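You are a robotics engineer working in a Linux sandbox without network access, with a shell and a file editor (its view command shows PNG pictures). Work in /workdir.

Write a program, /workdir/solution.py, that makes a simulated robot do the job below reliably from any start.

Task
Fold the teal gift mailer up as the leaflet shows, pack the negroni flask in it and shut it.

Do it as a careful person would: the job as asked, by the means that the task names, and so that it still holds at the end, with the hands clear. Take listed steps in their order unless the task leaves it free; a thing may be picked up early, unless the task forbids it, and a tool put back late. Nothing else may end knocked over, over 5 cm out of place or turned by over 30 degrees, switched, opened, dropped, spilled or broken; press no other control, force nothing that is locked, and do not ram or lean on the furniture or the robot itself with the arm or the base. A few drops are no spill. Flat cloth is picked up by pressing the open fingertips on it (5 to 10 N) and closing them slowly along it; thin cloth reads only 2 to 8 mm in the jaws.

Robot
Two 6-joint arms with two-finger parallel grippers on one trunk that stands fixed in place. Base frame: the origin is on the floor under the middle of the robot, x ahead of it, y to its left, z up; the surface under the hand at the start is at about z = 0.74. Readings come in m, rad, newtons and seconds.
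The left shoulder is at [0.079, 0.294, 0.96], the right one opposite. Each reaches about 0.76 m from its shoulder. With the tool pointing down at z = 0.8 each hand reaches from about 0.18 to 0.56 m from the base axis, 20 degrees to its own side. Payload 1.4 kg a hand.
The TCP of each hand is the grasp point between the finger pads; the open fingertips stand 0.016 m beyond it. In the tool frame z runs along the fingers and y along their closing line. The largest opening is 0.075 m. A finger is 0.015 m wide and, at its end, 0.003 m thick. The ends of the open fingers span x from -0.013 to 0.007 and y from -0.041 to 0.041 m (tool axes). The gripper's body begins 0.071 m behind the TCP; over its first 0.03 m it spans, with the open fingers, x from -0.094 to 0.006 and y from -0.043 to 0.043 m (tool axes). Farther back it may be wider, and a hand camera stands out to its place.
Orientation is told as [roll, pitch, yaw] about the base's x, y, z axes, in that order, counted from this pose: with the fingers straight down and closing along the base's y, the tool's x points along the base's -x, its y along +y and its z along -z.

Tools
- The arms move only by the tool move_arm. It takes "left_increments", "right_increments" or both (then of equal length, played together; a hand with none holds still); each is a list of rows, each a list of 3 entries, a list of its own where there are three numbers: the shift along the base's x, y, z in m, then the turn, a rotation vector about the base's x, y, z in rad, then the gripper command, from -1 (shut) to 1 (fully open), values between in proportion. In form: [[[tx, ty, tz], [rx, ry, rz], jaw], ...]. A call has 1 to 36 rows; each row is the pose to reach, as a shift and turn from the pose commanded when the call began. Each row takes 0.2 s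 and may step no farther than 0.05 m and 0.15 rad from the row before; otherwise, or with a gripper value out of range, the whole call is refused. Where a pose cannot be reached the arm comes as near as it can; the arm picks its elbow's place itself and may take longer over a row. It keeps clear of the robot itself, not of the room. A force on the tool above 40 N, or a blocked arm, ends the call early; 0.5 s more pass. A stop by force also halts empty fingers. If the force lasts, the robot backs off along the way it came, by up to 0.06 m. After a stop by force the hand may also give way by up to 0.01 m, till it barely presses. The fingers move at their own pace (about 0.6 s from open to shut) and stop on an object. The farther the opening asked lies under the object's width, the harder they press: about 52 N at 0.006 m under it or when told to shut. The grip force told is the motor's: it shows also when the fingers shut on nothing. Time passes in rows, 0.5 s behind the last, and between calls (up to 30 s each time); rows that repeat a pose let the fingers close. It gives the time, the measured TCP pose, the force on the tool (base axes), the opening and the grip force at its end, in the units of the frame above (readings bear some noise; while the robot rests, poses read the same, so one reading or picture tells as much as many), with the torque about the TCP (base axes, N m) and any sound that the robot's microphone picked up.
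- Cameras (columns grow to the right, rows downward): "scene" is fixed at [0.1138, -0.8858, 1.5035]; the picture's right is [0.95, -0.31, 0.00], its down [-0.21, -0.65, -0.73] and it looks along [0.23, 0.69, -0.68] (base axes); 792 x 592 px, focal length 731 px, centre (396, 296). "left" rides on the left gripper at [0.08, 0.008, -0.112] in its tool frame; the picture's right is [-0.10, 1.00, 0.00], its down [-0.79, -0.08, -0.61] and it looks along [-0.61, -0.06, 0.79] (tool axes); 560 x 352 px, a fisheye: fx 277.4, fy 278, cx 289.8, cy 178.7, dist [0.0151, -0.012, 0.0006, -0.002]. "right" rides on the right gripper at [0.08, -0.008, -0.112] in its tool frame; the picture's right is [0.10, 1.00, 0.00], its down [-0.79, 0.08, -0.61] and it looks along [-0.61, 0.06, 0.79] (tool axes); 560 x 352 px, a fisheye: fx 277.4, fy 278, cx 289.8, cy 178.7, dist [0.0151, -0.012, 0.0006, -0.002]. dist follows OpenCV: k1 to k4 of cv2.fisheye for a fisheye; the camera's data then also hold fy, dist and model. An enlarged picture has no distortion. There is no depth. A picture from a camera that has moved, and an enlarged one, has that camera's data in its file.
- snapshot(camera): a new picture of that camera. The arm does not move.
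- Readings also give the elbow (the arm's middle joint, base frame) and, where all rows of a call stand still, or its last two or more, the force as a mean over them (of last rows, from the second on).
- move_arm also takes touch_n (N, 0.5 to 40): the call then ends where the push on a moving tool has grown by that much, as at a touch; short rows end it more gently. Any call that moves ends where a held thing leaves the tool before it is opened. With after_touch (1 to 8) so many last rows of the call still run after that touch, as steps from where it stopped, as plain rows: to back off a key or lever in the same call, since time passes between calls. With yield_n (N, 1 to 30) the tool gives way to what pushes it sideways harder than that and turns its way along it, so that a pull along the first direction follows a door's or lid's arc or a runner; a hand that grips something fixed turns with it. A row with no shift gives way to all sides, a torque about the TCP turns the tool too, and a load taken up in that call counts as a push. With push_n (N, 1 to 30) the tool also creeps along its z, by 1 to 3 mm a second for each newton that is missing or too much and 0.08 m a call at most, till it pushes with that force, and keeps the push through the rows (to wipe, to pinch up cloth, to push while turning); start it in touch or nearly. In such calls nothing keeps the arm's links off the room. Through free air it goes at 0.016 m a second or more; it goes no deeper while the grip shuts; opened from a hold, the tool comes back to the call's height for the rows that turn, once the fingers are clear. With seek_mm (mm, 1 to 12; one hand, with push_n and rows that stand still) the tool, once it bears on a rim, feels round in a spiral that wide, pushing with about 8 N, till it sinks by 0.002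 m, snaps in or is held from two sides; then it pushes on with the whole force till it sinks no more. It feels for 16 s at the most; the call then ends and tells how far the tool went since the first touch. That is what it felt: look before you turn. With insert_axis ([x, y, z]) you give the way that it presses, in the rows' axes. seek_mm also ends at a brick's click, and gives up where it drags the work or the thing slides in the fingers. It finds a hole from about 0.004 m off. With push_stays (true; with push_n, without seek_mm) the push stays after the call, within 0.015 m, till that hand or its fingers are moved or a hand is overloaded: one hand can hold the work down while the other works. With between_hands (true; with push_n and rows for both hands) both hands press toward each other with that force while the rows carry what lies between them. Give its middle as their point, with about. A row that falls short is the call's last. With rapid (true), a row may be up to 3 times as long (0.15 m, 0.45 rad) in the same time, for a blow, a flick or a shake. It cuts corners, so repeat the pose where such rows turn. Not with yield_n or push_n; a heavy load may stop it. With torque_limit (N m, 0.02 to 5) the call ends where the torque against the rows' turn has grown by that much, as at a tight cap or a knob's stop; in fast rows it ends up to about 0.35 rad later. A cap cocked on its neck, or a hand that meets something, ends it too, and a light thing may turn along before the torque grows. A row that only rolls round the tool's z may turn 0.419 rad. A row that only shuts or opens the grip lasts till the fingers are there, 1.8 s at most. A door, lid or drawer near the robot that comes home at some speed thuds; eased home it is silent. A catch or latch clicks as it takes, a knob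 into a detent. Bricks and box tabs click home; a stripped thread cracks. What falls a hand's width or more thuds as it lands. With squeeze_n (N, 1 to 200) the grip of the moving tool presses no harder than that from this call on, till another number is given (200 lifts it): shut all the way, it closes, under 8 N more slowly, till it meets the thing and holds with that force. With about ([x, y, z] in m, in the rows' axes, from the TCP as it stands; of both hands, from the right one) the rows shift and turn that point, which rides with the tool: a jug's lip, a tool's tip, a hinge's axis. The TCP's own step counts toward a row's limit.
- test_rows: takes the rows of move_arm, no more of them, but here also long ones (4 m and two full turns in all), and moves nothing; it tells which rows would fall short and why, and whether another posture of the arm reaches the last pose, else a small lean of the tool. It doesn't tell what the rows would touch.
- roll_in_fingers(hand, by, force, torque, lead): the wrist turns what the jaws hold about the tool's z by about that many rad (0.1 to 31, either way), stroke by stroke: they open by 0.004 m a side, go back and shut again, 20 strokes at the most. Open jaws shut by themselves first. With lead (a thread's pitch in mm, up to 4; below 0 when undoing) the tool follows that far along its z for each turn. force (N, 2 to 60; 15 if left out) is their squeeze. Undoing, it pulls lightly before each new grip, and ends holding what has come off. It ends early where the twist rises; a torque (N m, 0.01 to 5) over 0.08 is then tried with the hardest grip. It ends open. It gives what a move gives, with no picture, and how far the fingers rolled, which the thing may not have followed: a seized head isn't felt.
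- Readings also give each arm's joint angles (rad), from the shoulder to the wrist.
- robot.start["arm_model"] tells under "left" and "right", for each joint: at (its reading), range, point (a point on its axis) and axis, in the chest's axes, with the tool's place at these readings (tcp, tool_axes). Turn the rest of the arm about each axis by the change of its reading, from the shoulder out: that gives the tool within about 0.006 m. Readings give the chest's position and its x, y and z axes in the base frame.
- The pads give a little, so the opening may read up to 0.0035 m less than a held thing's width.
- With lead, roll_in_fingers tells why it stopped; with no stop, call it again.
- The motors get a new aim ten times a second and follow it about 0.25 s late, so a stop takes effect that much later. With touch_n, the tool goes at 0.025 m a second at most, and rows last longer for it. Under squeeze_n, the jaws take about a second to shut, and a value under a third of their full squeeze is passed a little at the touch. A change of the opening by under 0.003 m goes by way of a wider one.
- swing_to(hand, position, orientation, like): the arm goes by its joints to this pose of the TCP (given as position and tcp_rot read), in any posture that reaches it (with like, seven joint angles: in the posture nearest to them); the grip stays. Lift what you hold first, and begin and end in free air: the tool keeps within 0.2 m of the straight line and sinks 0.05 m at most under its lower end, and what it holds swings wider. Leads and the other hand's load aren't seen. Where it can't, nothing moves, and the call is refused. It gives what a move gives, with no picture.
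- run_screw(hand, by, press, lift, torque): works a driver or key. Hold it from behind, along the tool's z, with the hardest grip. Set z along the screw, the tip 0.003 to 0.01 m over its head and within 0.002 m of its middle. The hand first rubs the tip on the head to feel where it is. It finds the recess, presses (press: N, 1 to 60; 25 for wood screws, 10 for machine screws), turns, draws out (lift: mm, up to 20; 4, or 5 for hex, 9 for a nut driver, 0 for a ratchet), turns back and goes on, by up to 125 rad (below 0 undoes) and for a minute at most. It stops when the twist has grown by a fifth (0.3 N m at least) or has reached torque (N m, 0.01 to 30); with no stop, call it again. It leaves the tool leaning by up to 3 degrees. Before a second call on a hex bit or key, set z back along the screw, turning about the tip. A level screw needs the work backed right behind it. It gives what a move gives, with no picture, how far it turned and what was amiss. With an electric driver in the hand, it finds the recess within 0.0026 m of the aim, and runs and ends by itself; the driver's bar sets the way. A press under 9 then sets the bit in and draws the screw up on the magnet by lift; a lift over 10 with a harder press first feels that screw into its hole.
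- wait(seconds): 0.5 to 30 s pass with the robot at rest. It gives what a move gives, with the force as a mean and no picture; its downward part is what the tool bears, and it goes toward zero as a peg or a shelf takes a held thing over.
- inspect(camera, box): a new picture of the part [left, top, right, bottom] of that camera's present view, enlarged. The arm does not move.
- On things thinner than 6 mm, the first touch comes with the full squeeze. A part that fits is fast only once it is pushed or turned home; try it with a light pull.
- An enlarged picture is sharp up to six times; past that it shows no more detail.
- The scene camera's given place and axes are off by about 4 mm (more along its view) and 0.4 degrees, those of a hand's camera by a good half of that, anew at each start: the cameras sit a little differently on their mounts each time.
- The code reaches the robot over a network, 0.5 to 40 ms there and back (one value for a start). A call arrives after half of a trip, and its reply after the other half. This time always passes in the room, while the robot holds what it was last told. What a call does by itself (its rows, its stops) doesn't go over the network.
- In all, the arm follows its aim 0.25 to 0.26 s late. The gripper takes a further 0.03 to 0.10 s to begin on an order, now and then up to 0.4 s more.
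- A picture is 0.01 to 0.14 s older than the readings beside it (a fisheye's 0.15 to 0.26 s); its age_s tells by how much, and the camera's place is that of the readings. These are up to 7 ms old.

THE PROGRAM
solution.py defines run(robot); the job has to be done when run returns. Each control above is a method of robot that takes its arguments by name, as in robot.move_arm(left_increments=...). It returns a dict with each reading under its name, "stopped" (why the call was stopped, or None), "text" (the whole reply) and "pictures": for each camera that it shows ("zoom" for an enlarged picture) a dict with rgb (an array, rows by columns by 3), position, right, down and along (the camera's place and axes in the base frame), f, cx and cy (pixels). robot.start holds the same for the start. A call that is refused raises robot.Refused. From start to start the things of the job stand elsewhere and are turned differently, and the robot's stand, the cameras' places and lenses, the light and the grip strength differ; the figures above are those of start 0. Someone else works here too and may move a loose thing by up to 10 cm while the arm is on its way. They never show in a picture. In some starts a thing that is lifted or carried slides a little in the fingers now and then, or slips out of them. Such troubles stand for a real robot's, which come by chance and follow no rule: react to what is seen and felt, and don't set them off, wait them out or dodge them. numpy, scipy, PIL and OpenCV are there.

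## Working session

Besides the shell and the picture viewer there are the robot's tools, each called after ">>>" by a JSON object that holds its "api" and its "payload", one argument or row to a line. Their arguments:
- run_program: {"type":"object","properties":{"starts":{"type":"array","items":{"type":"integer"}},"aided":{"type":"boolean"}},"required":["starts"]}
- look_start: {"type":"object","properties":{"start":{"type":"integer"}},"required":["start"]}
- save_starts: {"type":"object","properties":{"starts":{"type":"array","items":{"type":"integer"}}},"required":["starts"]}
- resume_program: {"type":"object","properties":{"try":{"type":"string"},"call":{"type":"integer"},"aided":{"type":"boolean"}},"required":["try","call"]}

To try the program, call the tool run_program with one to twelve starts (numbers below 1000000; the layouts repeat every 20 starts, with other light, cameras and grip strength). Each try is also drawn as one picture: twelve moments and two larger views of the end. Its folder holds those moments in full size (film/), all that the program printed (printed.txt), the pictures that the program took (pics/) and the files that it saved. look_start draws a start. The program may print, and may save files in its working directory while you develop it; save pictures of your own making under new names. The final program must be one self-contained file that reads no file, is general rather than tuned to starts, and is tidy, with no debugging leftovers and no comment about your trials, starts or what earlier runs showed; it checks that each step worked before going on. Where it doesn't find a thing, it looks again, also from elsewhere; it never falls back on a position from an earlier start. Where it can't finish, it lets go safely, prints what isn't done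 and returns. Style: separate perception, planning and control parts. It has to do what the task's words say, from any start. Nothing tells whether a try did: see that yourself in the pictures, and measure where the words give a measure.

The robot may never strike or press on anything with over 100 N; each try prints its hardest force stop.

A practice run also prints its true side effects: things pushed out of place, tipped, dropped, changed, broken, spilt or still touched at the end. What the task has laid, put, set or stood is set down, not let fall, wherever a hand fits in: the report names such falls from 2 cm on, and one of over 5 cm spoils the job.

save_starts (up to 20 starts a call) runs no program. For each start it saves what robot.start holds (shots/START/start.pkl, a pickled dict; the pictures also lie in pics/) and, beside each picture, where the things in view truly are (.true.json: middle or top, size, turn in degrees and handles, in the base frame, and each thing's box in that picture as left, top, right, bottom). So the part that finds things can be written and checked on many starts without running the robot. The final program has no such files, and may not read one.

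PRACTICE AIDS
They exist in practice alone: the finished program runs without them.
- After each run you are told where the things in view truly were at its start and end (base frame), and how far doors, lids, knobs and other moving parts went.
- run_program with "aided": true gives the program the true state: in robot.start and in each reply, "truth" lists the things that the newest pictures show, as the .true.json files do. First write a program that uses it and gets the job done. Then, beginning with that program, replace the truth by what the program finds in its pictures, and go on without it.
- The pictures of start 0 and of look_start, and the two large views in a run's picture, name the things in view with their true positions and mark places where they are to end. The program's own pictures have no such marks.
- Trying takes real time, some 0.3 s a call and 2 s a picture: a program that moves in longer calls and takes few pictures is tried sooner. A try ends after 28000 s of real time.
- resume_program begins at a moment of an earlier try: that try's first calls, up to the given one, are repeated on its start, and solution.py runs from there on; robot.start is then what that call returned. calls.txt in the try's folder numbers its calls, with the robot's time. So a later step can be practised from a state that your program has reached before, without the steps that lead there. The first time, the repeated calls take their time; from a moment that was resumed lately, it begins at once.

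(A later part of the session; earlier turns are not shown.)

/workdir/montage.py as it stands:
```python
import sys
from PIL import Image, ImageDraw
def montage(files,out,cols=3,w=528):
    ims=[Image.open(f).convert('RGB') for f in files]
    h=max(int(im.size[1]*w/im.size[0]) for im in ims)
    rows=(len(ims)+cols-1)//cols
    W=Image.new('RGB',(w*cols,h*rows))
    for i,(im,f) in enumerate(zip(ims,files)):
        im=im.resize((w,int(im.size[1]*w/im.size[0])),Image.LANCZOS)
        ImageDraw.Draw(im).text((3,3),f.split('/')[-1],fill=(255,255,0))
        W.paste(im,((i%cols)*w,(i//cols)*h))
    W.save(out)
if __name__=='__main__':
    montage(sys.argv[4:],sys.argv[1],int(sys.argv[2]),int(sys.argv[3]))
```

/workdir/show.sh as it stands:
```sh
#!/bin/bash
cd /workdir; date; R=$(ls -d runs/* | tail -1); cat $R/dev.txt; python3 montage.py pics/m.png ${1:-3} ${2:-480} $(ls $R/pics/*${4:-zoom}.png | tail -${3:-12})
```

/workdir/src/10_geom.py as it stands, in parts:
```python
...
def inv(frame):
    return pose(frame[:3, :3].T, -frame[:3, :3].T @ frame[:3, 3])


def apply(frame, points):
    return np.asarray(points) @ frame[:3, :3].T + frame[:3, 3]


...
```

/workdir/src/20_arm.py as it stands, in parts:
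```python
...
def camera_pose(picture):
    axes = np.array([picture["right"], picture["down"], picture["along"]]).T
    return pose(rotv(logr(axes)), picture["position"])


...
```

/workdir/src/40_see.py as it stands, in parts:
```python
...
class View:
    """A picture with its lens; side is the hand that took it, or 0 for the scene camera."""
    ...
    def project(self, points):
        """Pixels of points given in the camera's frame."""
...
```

>>> {"api": "resume_program", "payload": {
  "try": "071_start0",
  "call": 347,
  "aided": true
}}

```text
start 0: the program ran to its end; ended at 654 s after 29 calls; force stops 0; side effects: none; picture: runs/074_start0/film.png
truly, at the start (base frame, m): teal gift mailer middle [0.29, -0.026, 0.741], turned -94.0 degrees; negroni flask middle [0.45, 0.341, 0.753], turned 97.0 degrees; teal gift mailer inside top [0.294, -0.026, 0.743], turned -94.0 degrees; teal gift mailer left inner wall middle [0.303, 0.156, 0.741], turned to 0.0 degrees (shut 90.0, open 0.0); teal gift mailer left wall top middle [0.301, 0.126, 0.741], turned to 0.0 degrees (shut 90.0, open 0.0); teal gift mailer left outer wall middle [0.299, 0.095, 0.741], turned to -0.0 degrees (shut 90.0, open 0.0); teal gift mailer left back ear middle [0.378, 0.082, 0.741], turned to 0.0 degrees (shut 90.0, open 0.0); teal gift mailer right outer wall middle [0.282, -0.146, 0.741], turned to -0.0 degrees (shut 90.0, open 0.0); teal gift mailer right front ear middle [0.203, -0.133, 0.741], turned to -0.0 degrees (shut 90.0, open 0.0); teal gift mailer front wall middle [0.209, -0.02, 0.741], turned to 0.0 degrees (shut 90.0, open 0.0); teal gift mailer left front ear middle [0.218, 0.093, 0.741], turned to -0.0 degrees (shut 90.0, open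 0.0); teal gift mailer right wall top middle [0.28, -0.177, 0.741], turned to 0.0 degrees (shut 90.0, open 0.0); teal gift mailer left lid wing middle [0.459, 0.065, 0.741], turned to 0.0 degrees (shut 90.0, open 0.0); teal gift mailer right back ear middle [0.363, -0.144, 0.741], turned to 0.0 degrees (shut 90.0, open 0.0); teal gift mailer back wall middle [0.372, -0.031, 0.741], turned to -0.0 degrees (shut 90.0, open 0.0); teal gift mailer right inner wall middle [0.278, -0.207, 0.741], turned to 0.0 degrees (shut 90.0, open 0.0)
truly, at the end (base frame, m): teal gift mailer middle [0.384, 0.063, 0.741], turned -91.0 degrees; teal gift mailer inside top [0.388, 0.063, 0.743], turned -91.0 degrees; teal gift mailer right wall top middle [0.383, -0.027, 0.797], turned to 83.0 degrees (shut 90.0, open 0.0); teal gift mailer right lid wing middle [0.383, -0.019, 0.774], turned to 88.9 degrees (shut 90.0, open 0.0); teal gift mailer right inner wall middle [0.383, -0.023, 0.77], turned to 96.2 degrees (shut 90.0, open 0.0); teal gift mailer right outer wall middle [0.383, -0.03, 0.769], turned to 89.5 degrees (shut 90.0, open 0.0); teal gift mailer lid middle [0.384, 0.063, 0.794], turned to 91.2 degrees (shut 90.0, open 0.0); teal gift mailer front wall middle [0.33, 0.064, 0.769], turned to 89.0 degrees (shut 90.0, open 0.0); teal gift mailer tuck flap middle [0.333, 0.064, 0.768], turned to 88.3 degrees (shut 90.0, open 0.0); teal gift mailer left wall top middle [0.385, 0.153, 0.797], turned to 88.1 degrees (shut 90.0, open 0.0); teal gift mailer back wall middle [0.437, 0.063, 0.769], turned to 91.4 degrees (shut 90.0, open 0.0); teal gift mailer left inner wall middle [0.385, 0.149, 0.77], turned to 91.2 degrees (shut 90.0, open 0.0); teal gift mailer left outer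 wall middle [0.385, 0.157, 0.769], turned to 89.5 degrees (shut 90.0, open 0.0); mailer leaflet middle [0.575, -0.435, 0.873], turned -90.0 degrees
truly, parts that move: teal gift mailer left inner wall turns from 90 (shut) to 0 (open) degrees: 0 at the start, 0 to 91.2 on the way, 91.2 at the end; teal gift mailer left wall top turns from 90 (shut) to 0 (open) degrees: 0 at the start, 0 to 88.1 on the way, 88.1 at the end; teal gift mailer left outer wall turns from 90 (shut) to 0 (open) degrees: -0 at the start, -0 to 89.5 on the way, 89.5 at the end; teal gift mailer left back ear turns from 90 (shut) to 0 (open) degrees: 0 at the start, 0 to 89.5 on the way, 89.5 at the end; teal gift mailer right outer wall turns from 90 (shut) to 0 (open) degrees: -0 at the start, -0 to 90.5 on the way, 89.5 at the end; teal gift mailer right front ear turns from 90 (shut) to 0 (open) degrees: -0 at the start, -0 to 90.1 on the way, 89.5 at the end; teal gift mailer front wall turns from 90 (shut) to 0 (open) degrees: 0 at the start, 0 to 90.8 on the way, 89 at the end; teal gift mailer left front ear turns from 90 (shut) to 0 (open) degrees: -0 at the start, -0 to 89.5 on the way, 89.5 at the end
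```

```bash
cd /workdir && ./show.sh 4 400 9 '[tm]'
```

```text
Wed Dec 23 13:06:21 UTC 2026
348 start | Rfear=90 Router=90 Rinner=96 Rtop=83 Rbear=89 flap=56 front=91 Rwing=84 Lwing=87 lid=1.5 back=85 Ltop=88 Linner=91 @-0,0,-0
349 ready r[-1.1 -0.8 1.2] | Lbear=89 @-0,0,-0
350 hold LF[0 0 1] RF[ 2 -3 23] r[-3.4 1.2 -3.4] | Router=90 @-0,0,-0
351 0 o72/72 LF[ 7 -1 -1] RF[ 1 -3 22] l[ 4.6 0.7 -0.3] r[-2.9 0.9 -3.1] | lid=9.0 back=86 @-0,0,-0
352 1 o72/72 LF[ 4 -1 2] RF[ 1 -4 22] l[8.1 0.1 1. ] r[-2.9 0.9 -3.1] | lid=12 back=91 @-0,0,-0
353 2 o72/72 LF[1 3 2] RF[ 2 -4 23] l[-1.2 -1.1 -1.1] r[-2.9 0.9 -3. ] | Rwing=88 lid=34 @-0,0,-0
354 3 o72/72 LF[1 1 4] RF[ 1 -3 22] l[ 2.8 -2.5 0.6] r[-2.9 0.9 -3. ] | Rwing=89 lid=44 @-0,0,-0
356 0 o48/48 LF[ 3 -2 1] RF[ 1 -4 22] l[-4.8 -0.4 0.8] r[-2.9 0.8 -3. ] | flap=66 lid=50 @-0,0,-0
357 1 o43/42 LF[ 1 -1 2] RF[ 2 -3 22] l[-5.6 1.2 -0.9] r[-2.9 0.7 -2.8] | flap=82 lid=52 @-0,0,-0
358 2 o36/36 LF[-1 -1 1] RF[ 0 -3 22] l[-7. 1.3 -2.8] r[-2.9 0.7 -2.8] | flap=96 lid=54 @-0,0,-0
359 3 o34/34 LF[-1 1 3] RF[ 2 -4 22] l[-8.3 1.1 -4. ] r[-2.9 0.7 -2.8] | flap=101 lid=56 Lwing=88 Lfear=90 @-0,0,-0
360 4 o34/34 LF[-1 1 2] RF[ 1 -4 22] l[-4.8 1.2 -2.4] r[-2.9 0.7 -2.8] | flap=108 @-0,0,-0
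== checkpoint 361
362 0 o34/34 LF[-5 1 4] RF[ 2 -4 21] l[-5.8 0.9 -5.4] r[-2.9 0.7 -2.8] | flap=107 lid=63 Louter=90 @-0,0,-0
363 1 o34/34 LF[-4 2 4] RF[ 2 -4 22] l[-1.4 0.9 -1.8] r[-2.9 0.7 -2.8] | flap=113 lid=65 @-0,0,-0
364 2 o37/36 LF[-3 3 4] RF[ 1 -3 22] l[ 0.7 0.7 -0.5] r[-2.9 0.6 -2.8] | flap=112 lid=68 @-0,0,-0
== checkpoint 365
366 0 o50/50 LF[-3 2 2] RF[ 2 -4 22] l[ 7.4 -2. 7.6] r[-2.9 0.6 -2.8] | flap=105 lid=64 @-0,0,-0
367 1 o72/72 LF[ 1 -1 -3] RF[ 1 -4 22] l[15.6 -3.8 11.4] r[-3. 0.6 -2.8] | @-0,0,-0
368 2 o72/72 LF[0 1 5] RF[ 1 -3 22] l[15.7 -6.6 10.1] r[-3. 0.6 -2.8] | @-0,0,-0
369 3 o72/72 LF[ 2 -1 6] RF[ 1 -4 22] l[0.3 0.1 0.3] r[-3. 0.6 -2.8] | flap=94 front=89 lid=85 @-0,0,-0
370 4 o72/72 LF[0 1 8] RF[ 1 -3 20] l[-3.1 3.5 -6. ] r[-3. 0.6 -2.8] | flap=88 lid=91 Lwing=89 @-0,0,-0
373 off | Router=90 @-0,0,-0
375 later | @-0,0,-0
```

View /workdir/pics/m.png

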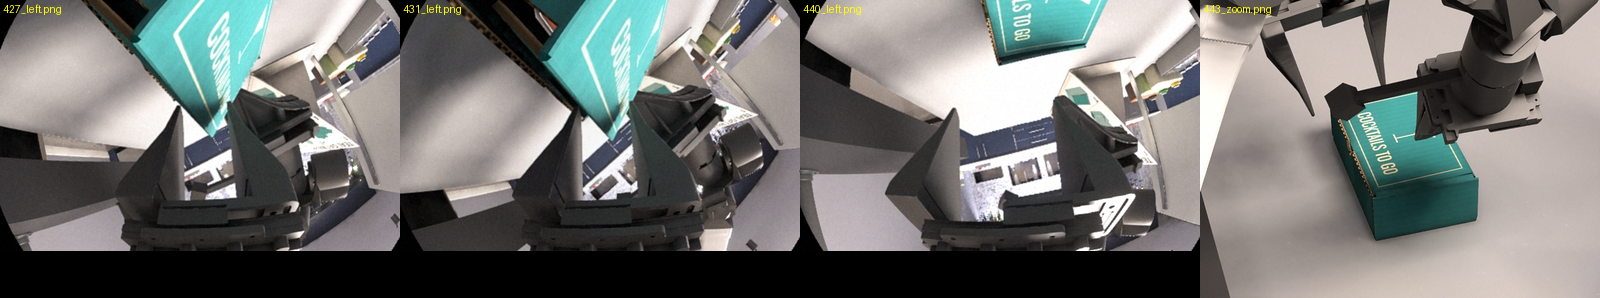

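```bash
cd /workdir && cp -r src src_old && ls shots/0 shots/0/pics && python3 montage.py pics/m.png 5 396 $(for i in $(seq 0 19); do ls shots/$i/pics/*scene.png; done) && python3 - <<'E'
import json,glob,pickle,numpy as np
for i in range(20):
    T={}
    for f in glob.glob(f'shots/{i}/pics/*.true.json'):
        j=json.load(open(f));j=j if isinstance(j,list) else j.get('things',j)
        for t in j: T[t['name']]=t
    st=pickle.load(open(f'shots/{i}/start.pkl','rb'))
    g=lambda n:(T[n]['centre'][:2],T[n]['yaw']) if n in T else None
    print(i,g('teal gift mailer'),g('negroni flask'),g('mailer leaflet'),np.round(st['left_position'],2),np.round(st['right_position'],2),np.round(st['pictures']['scene']['position'],2),[n for n in T if 'mailer' not in n and 'flask' not in n])
E
```

```text
shots/0:
pics
start.pkl

shots/0/pics:
000_left.json
000_left.png
000_left.true.json
000_right.json
000_right.png
000_right.true.json
000_scene.json
000_scene.png
000_scene.true.json
0 ([0.29, -0.026], -94.0) ([0.45, 0.341], 97.0) None [0.35 0.19 0.97] [ 0.26 -0.07  1.02] [ 0.11 -0.89  1.5 ] []
1 ([0.278, -0.068], -120.0) ([0.375, 0.255], -74.0) None [0.31 0.12 0.95] [ 0.36 -0.16  0.95] [ 0.02 -0.91  1.43] []
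2 ([0.309, -0.126], -106.0) ([0.425, 0.216], -114.0) None [0.32 0.09 0.95] [ 0.38 -0.24  0.95] [-0.09 -0.81  1.4 ] []
3 ([0.431, -0.011], -53.0) ([0.429, 0.241], -36.0) None [0.28 0.18 1.  ] [ 0.33 -0.07  0.95] [ 0.08 -0.94  1.3 ] []
4 ([0.343, -0.178], -65.0) ([0.522, 0.067], 84.0) None [0.27 0.02 0.95] [ 0.3  -0.3   0.95] [-0.05 -1.19  1.8 ] []
5 ([0.244, 0.042], -101.0) ([0.391, 0.204], 153.0) None [0.34 0.34 0.95] [ 0.27 -0.02  0.95] [ 0.07 -0.06  1.82] []
6 ([0.323, -0.154], -92.0) ([0.421, 0.186], -140.0) None [0.27 0.05 0.95] [ 0.31 -0.24  1.02] [ 0.01 -0.85  1.54] []
7 ([0.293, 0.015], -43.0) ([0.306, 0.305], -49.0) None [0.29 0.27 0.95] [ 0.27 -0.02  0.95] [ 0.05 -0.12  1.85] []
8 ([0.255, -0.125], -122.0) ([0.279, 0.32], 46.0) None [0.26 0.08 1.01] [ 0.25 -0.1   1.02] [-0.09 -1.29  1.57] []
9 ([0.291, -0.1], -117.0) ([0.364, 0.161], 110.0) None [0.27 0.07 0.98] [ 0.38 -0.23  0.95] [-0.06 -0.88  1.52] []
10 ([0.29, -0.128], -106.0) ([0.362, 0.191], -131.0) None [0.27 0.05 0.95] [ 0.32 -0.24  1.  ] [ 0.01 -1.28  1.64] []
11 ([0.318, -0.037], -87.0) ([0.543, 0.172], 168.0) None [0.25 0.47 0.98] [ 0.33 -0.08  0.95] [ 0.19 -0.94  1.43] ['door lever']
12 ([0.323, -0.146], -82.0) ([0.437, 0.091], 61.0) None [0.29 0.41 0.95] [ 0.28 -0.18  1.  ] [ 0.13 -0.88  1.55] []
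13 ([0.315, -0.103], -79.0) ([0.448, 0.085], -72.0) None [0.33 0.08 0.95] [ 0.36 -0.26  0.95] [-0.35 -0.76  1.76] []
14 ([0.266, -0.096], -104.0) ([0.283, 0.202], 9.0) None [0.33 0.08 0.95] [ 0.35 -0.18  0.95] [ 0.03 -0.84  1.55] []
15 ([0.304, -0.124], -80.0) ([0.29, 0.257], 41.0) None [0.27 0.07 0.98] [ 0.34 -0.2   0.95] [-0.11 -0.81  1.44] []
16 ([0.397, -0.118], -82.0) ([0.596, 0.141], 75.0) None [0.27 0.05 0.95] [ 0.3  -0.14  0.98] [-0.1  -1.14  1.73] []
17 ([0.351, -0.052], -58.0) ([0.486, 0.235], -9.0) None [0.31 0.12 0.99] [ 0.26 -0.07  0.98] [ 0.14 -0.81  1.57] []
18 ([0.426, -0.072], -131.0) ([0.61, 0.149], -22.0) None [0.27 0.45 0.99] [ 0.35 -0.18  0.95] [-0.41 -0.4   1.58] []
19 ([0.297, -0.099], -123.0) ([0.605, 0.027], 45.0) None [0.28 0.42 0.98] [ 0.34 -0.2   0.95] [-0.88 -0.6   1.64] ['door lever']
```

View /workdir/pics/m.png

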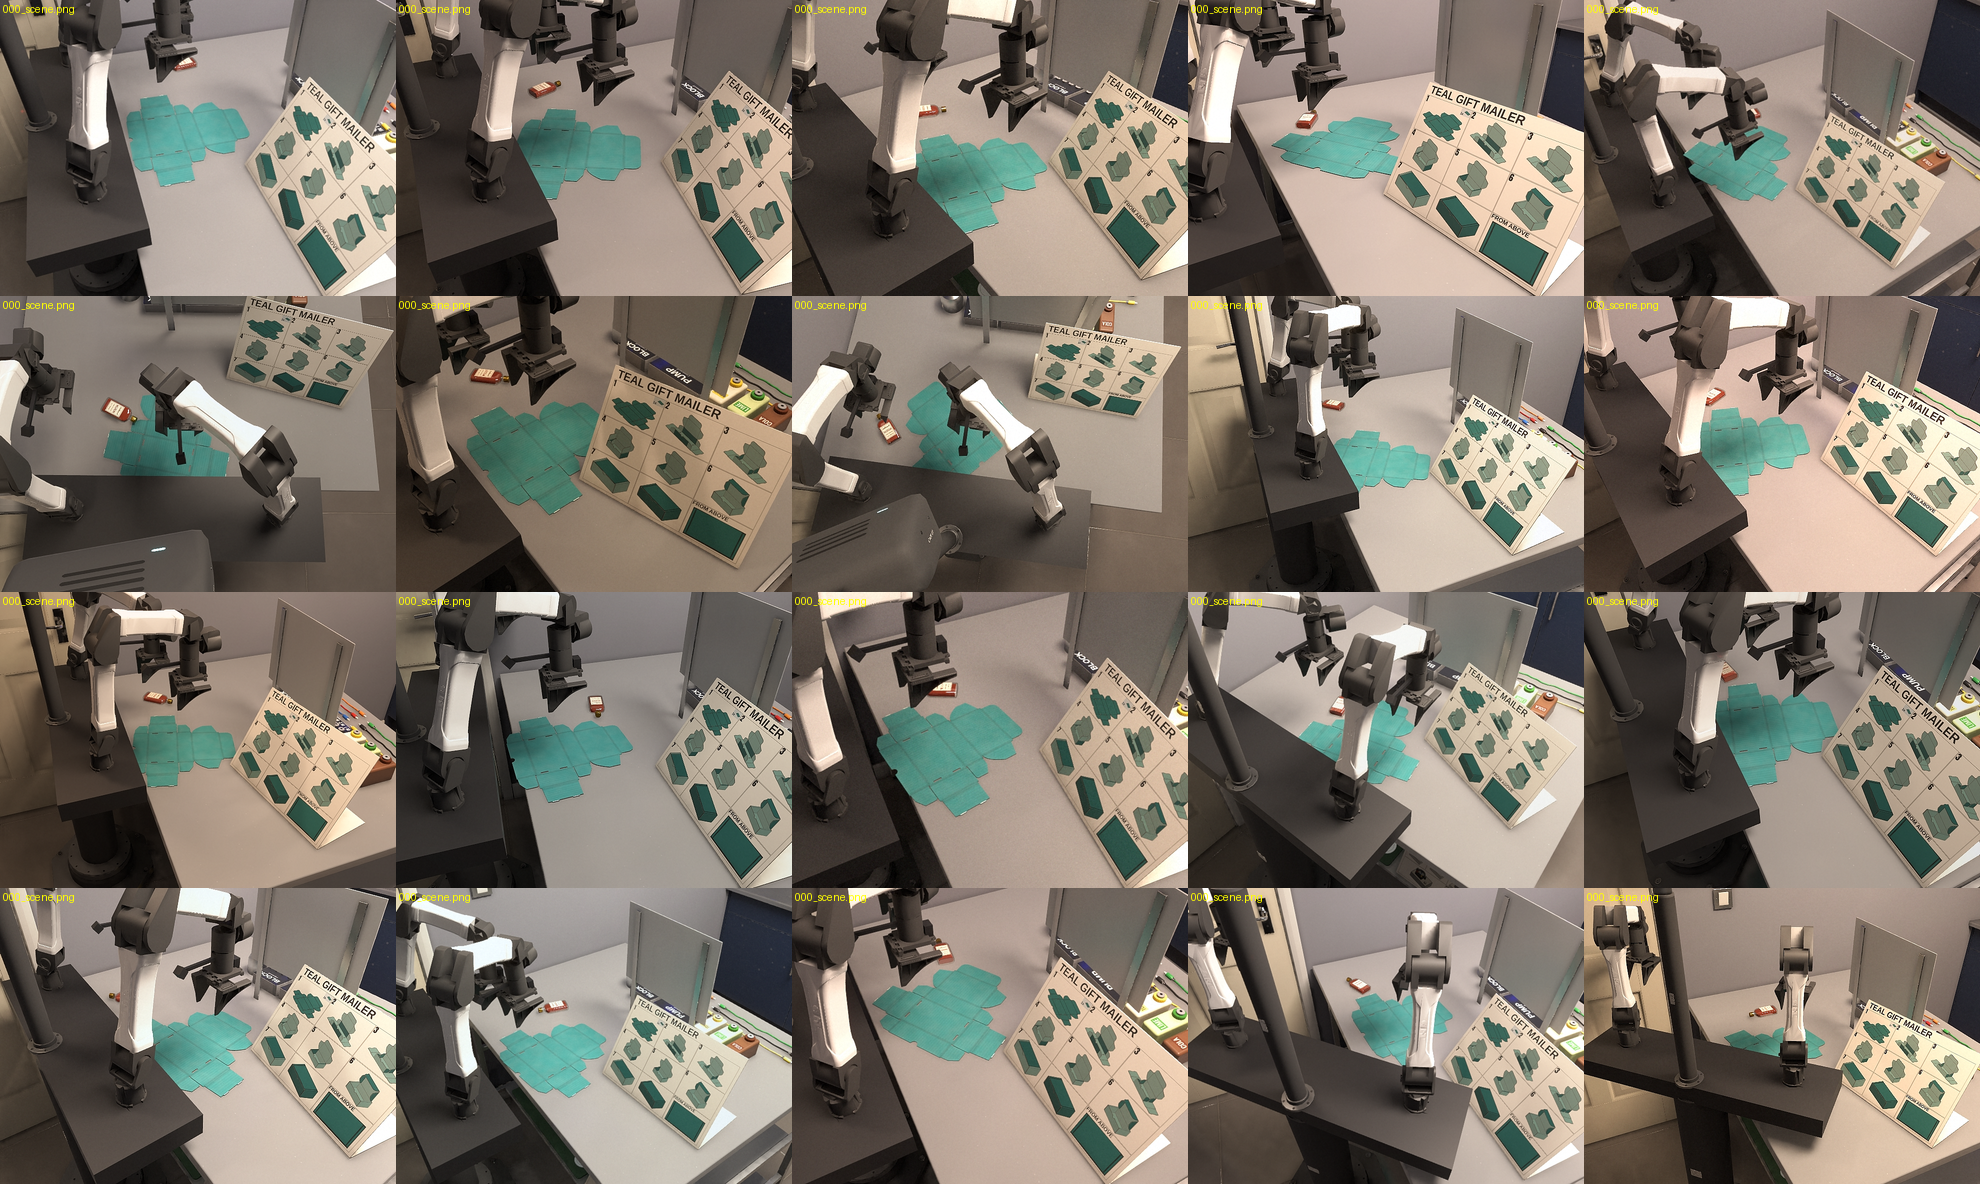

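```bash
cd /workdir && cat runs/061_start0/dev.txt | cut -c1-200; ls runs/061_start0/pics/*.png; python3 - <<'E'
import cv2,json,glob,numpy as np
ims=[cv2.imread(f) for f in sorted(glob.glob('runs/061_start0/pics/*left.png'))][:4]
top=np.hstack([cv2.resize(i[:264,120:470],(400,302)) for i in ims])
cr=[]
for i in range(20):
  for c in('left','scene'):
    j=json.load(open(f'shots/{i}/pics/000_{c}.true.json'));j=j if isinstance(j,list) else j['things']
    for t in j:
        if t['name']=='negroni flask':
            b=t['box'];x,y=int((b[0]+b[2])/2),int((b[1]+b[3])/2);im=cv2.copyMakeBorder(cv2.imread(f'shots/{i}/pics/000_{c}.png'),50,50,50,50,0)
            cr.append(cv2.resize(im[y:y+100,x:x+100],(160,160)))
print(len(cr));cr=cr[:30]
cv2.imwrite('pics/m.png',np.vstack([top]+[np.hstack(cr[k:k+10]) for k in(0,10,20)]))
E
```

```text
296 start | Rtop=83 Ltop=88 Rfear=90 Rinner=96 Router=90 Rwing=1.0 Linner=91 front=91 Lfear=90 Rbear=89 Louter=90 Lwing=1.1 @2,1,0
299 grip l[1.5 1.4 1. ] | Lbear=89 back=87 @1,0,-1 z0.747 tilt0
300 carry | @-1,-2,-1
303 down LF[0 0 2] RF[ 2 2 -1] l[-1.5 -0.7 -0.2] | Lwing=-1.0 @2,5,-5
304 grip 56.6 LF[-5 0 1] RF[1 1 0] l[ 0.5 0.5 -0.6] | @2,5,-5
305 lift 56.6 LF[ 0 1 -5] RF[1 1 0] l[ 2.8 1.2 -2.2] | @2,5,-5
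307 over l[ 0.7 -2.4 -1.7] | @2,5,-5
309 [ 0 0 29] t[0 1 1] LF[-1 0 0] RF[1 0 0] l[-0.3 0.2 -1.1] | @2,5,-5
310 [-1 2 20] t[0 0 2] LF[-2 2 16] RF[1 0 0] l[-0.6 2.2 6.1] | lid=-1.7 @2,5,-5
311 [-4 3 17] t[ 0 0 -2] LF[ 0 -1 30] RF[0 1 0] l[-4.1 3.5 9.7] | @2,5,-5
313 packed | front=89 back=86 Rwing=-1.3 @-2,3,-1
[-1. -0.] {'name': 'negroni flask', 'centre': [0.342, 0.05, 0.756], 'size': [0.057, 0.125, 0.027], 'yaw': 2.0, 'tilt': 0, 'foot_top_z': [0.743, 0.77]}
== checkpoint 313
316 pinch 2.2 l[ 2. 1.9 -1.9] | Lwing=-2.0 lid=4.6 flap=-1.1 @2,32,2
317 [ 58 41 197] t[ 0 0 -1] LF[-3 0 1] RF[6 1 0] r[ 6.5 0.9 -0.6] | Lwing=0.1 flap=3.5 @-2,32,-1
318 [ 45 41 196] t[-2 0 0] LF[-4 3 2] RF[ 6 -3 4] r[12. 0.8 4.5] | Lwing=2.8 @-8,35,-4
319 [ 42 36 189] t[-4 1 -2] LF[-4 3 3] RF[ 9 -10 11] r[21.5 -3.5 15.1] | @-9,37,-5
320 [ 42 32 180] t[-9 0 -4] LF[-4 5 3] RF[ 7 -16 19] r[24.2 -7.9 24.6] | @-9,39,-5
321 [ 34 36 150] t[-9 -2 -4] LF[-4 5 2] RF[ 4 -9 14] r[10.9 -3.7 8.5] | Lwing=8.9 flap=1.1 @-17,44,-9
322 [ 34 36 151] t[-9 -2 -4] LF[-4 5 6] RF[ 6 -7 9] r[10.7 -4. 9. ] | @-17,44,-9
325 rel | Lwing=2.6 lid=2.5 @-10,33,-2
326 flap | Lwing=1.3 lid=1.2 @-10,33,-2
== checkpoint 326
327 behind | @-10,33,-2
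328 (3, 15) LF[4 1 0] RF[ 4 1 -1] l[ 1. -0.4 0.3] r[-1.2 0.5 -0.1] | @-14,32,1
329 (8, 45) LF[4 0 0] RF[4 1 0] l[-2. 0. -0.7] r[-1.7 0.8 -0.3] | @-30,32,10
330 (10, 75) LF[4 1 0] RF[ 4 0 -1] l[-0.6 1.6 -0.2] r[-0.3 1. 0.1] | lid=2.4 @-37,28,13
331 (10, 105) LF[3 2 1] RF[3 2 0] l[-4. 0.2 0.7] r[-2.9 -0.6 1. ] | @-44,23,16
332 (25, 105) LF[2 0 3] RF[2 1 0] l[ 2. -6.3 10.1] r[ 2.2 -0.4 0.9] | lid=8.7 @-44,23,15
333 (40, 105) LF[ 3 0 -1] RF[ 4 1 -2] l[-1.2 3.9 -4.6] r[0.8 0.3 0.9] | lid=2.9 @-65,24,27
334 (56, 105) LF[ 3 1 -2] RF[ 0 -1 2] l[-0.2 2.2 -1.1] r[-0.5 1.1 -1.5] | @-74,22,32
338 let go | lid=1.4 @-74,22,32
339 later | @-74,22,32
== checkpoint 340
runs/061_start0/pics/351_zoom.png
runs/061_start0/pics/352_scene.png
runs/061_start0/pics/358_left.png
runs/061_start0/pics/362_left.png
runs/061_start0/pics/364_left.png
runs/061_start0/pics/370_left.png
runs/061_start0/pics/380_zoom.png
runs/061_start0/pics/393_zoom.png
runs/061_start0/pics/394_left.png
runs/061_start0/pics/398_zoom.pngTraceback (most recent call last):
  File "<stdin>", line 10, in <module>
KeyError: 'box'
```

View /workdir/pics/m.png

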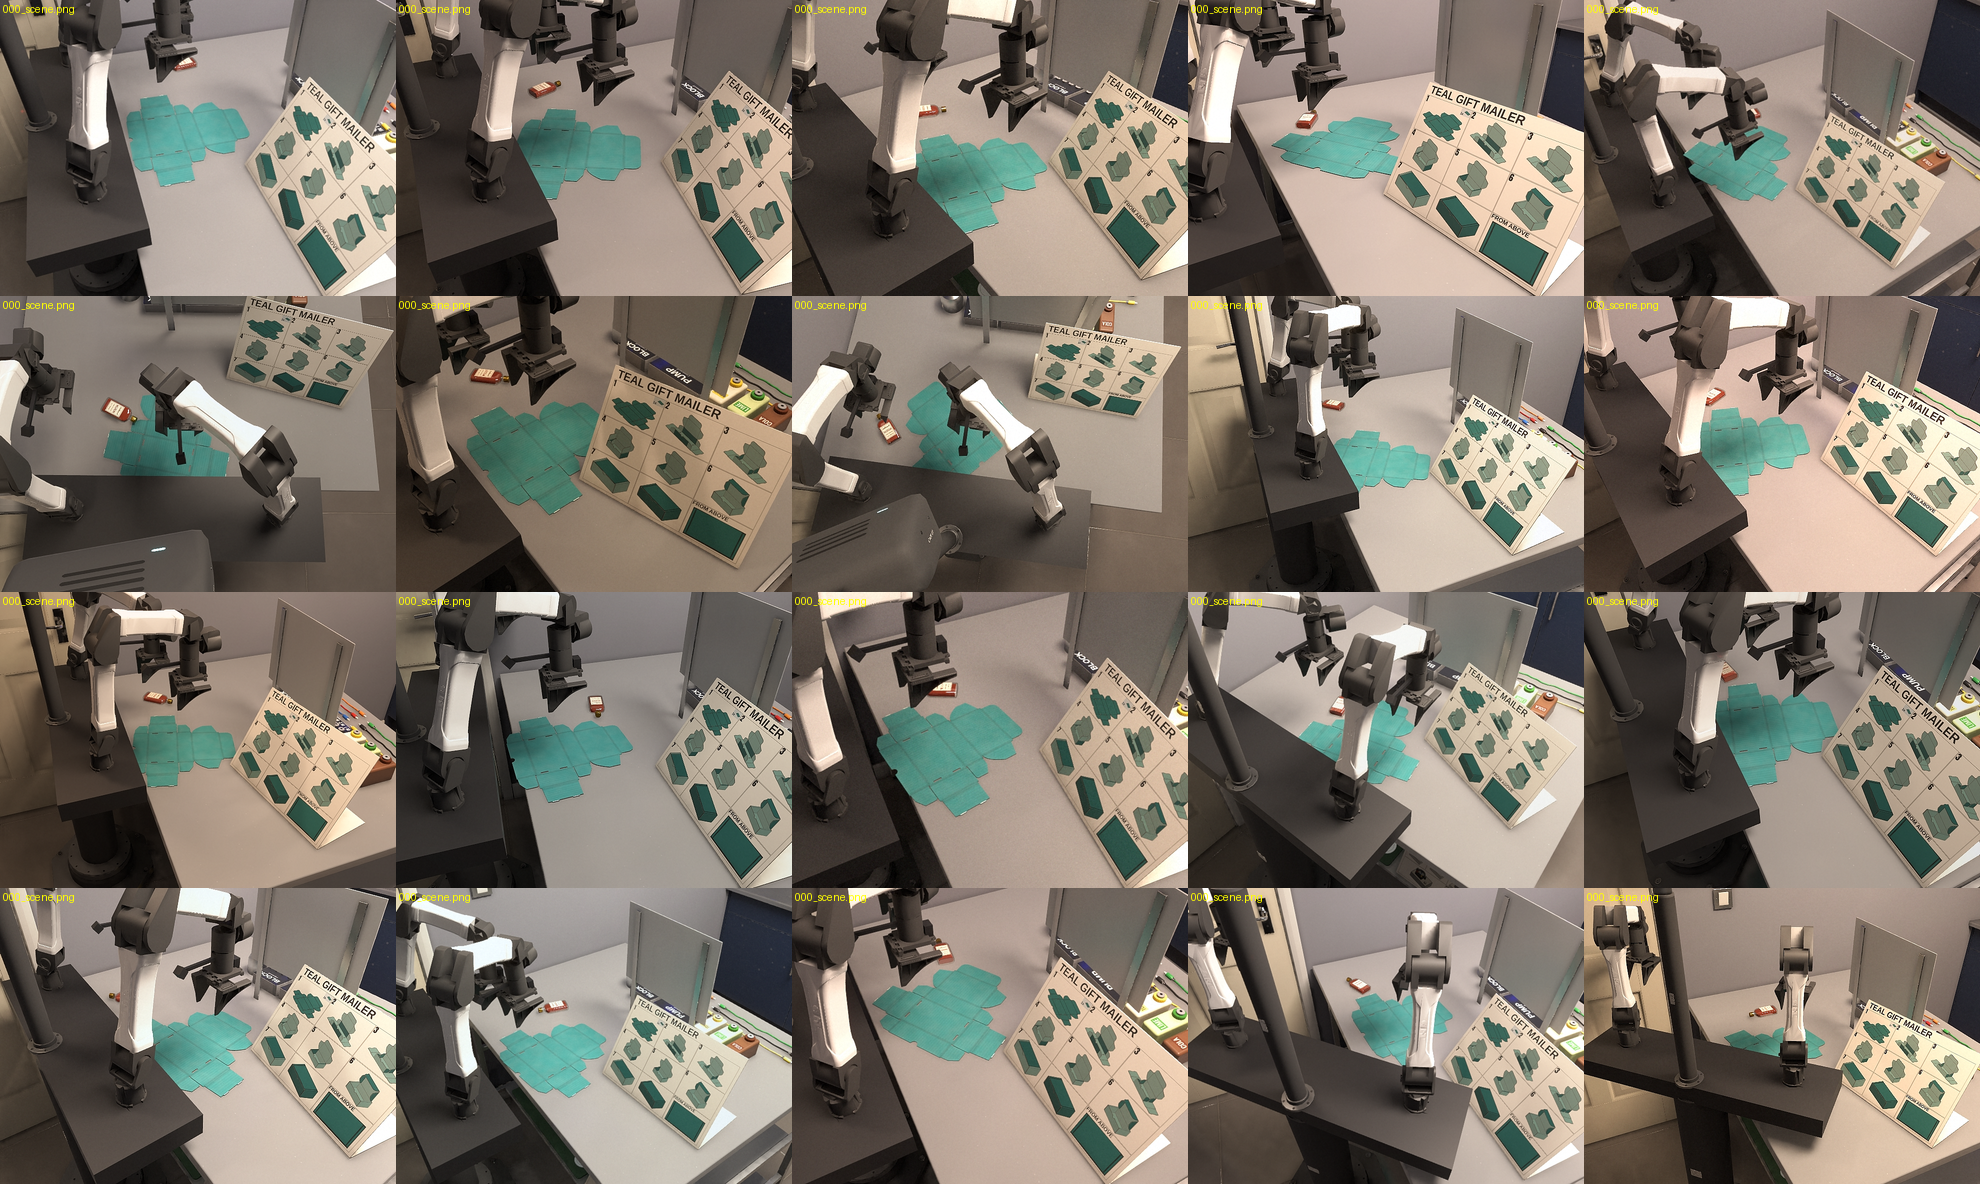

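```bash
cd /workdir && rm pics/m.png; python3 - <<'E'
import cv2,json,glob,numpy as np
ims=[cv2.imread(f) for f in sorted(glob.glob('runs/061_start0/pics/*left.png'))][:4]
top=np.hstack([cv2.resize(i[:264,120:470],(400,302)) for i in ims])
cr=[]
for i in range(20):
  for c in('left','scene'):
    j=json.load(open(f'shots/{i}/pics/000_{c}.true.json'));j=j if isinstance(j,list) else j['things']
    for t in j:
        if t['name']=='negroni flask':
            b=[v for k,v in t.items() if isinstance(v,list) and len(v)==4][0];x,y=int((b[0]+b[2])/2),int((b[1]+b[3])/2);im=cv2.copyMakeBorder(cv2.imread(f'shots/{i}/pics/000_{c}.png'),50,50,50,50,0)
            cr.append(cv2.resize(im[y:y+100,x:x+100],(160,160)))
print(len(cr),t.keys());cr=(cr*2)[:30]
cv2.imwrite('pics/m.png',np.vstack([top]+[np.hstack(cr[k:k+10]) for k in(0,10,20)]))
E
```

```text
Traceback (most recent call last):
  File "<stdin>", line 10, in <module>
IndexError: list index out of range
```

View /workdir/pics/m.png

```text
The path /workdir/pics/m.png does not exist. Please provide a valid path.
```

```bash
cd /workdir && python3 - <<'E'
from tool import *
import json
ims=[cv2.imread(f) for f in sorted(glob.glob('runs/061_start0/pics/*left.png'))][:4]
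top=np.hstack([cv2.resize(i[:264,120:470],(400,302)) for i in ims])
cr=[]
for i in range(20):
  st=pickle.load(open(f'shots/{i}/start.pkl','rb'))
  for c in('left','scene'):
    j=json.load(open(f'shots/{i}/pics/000_{c}.true.json'));j=j if isinstance(j,list) else j['things']
    for t in j:
        if t['name']=='negroni flask':
            p=st['pictures'][c];x,y=View(p,0).project(apply(inv(camera_pose(p)),[t['centre']]))[0].astype(int).clip(0,[559,351] if c=='left' else 590);im=cv2.copyMakeBorder(cv2.imread(f'shots/{i}/pics/000_{c}.png'),50,50,50,50,0)
            cr.append(cv2.resize(im[y:y+100,x:x+100],(160,160)))
print(len(cr));cr=(cr*2)[:30]
cv2.imwrite('pics/m.png',np.vstack([top]+[np.hstack(cr[k:k+10]) for k in(0,10,20)]))
E
```

```text
40
```

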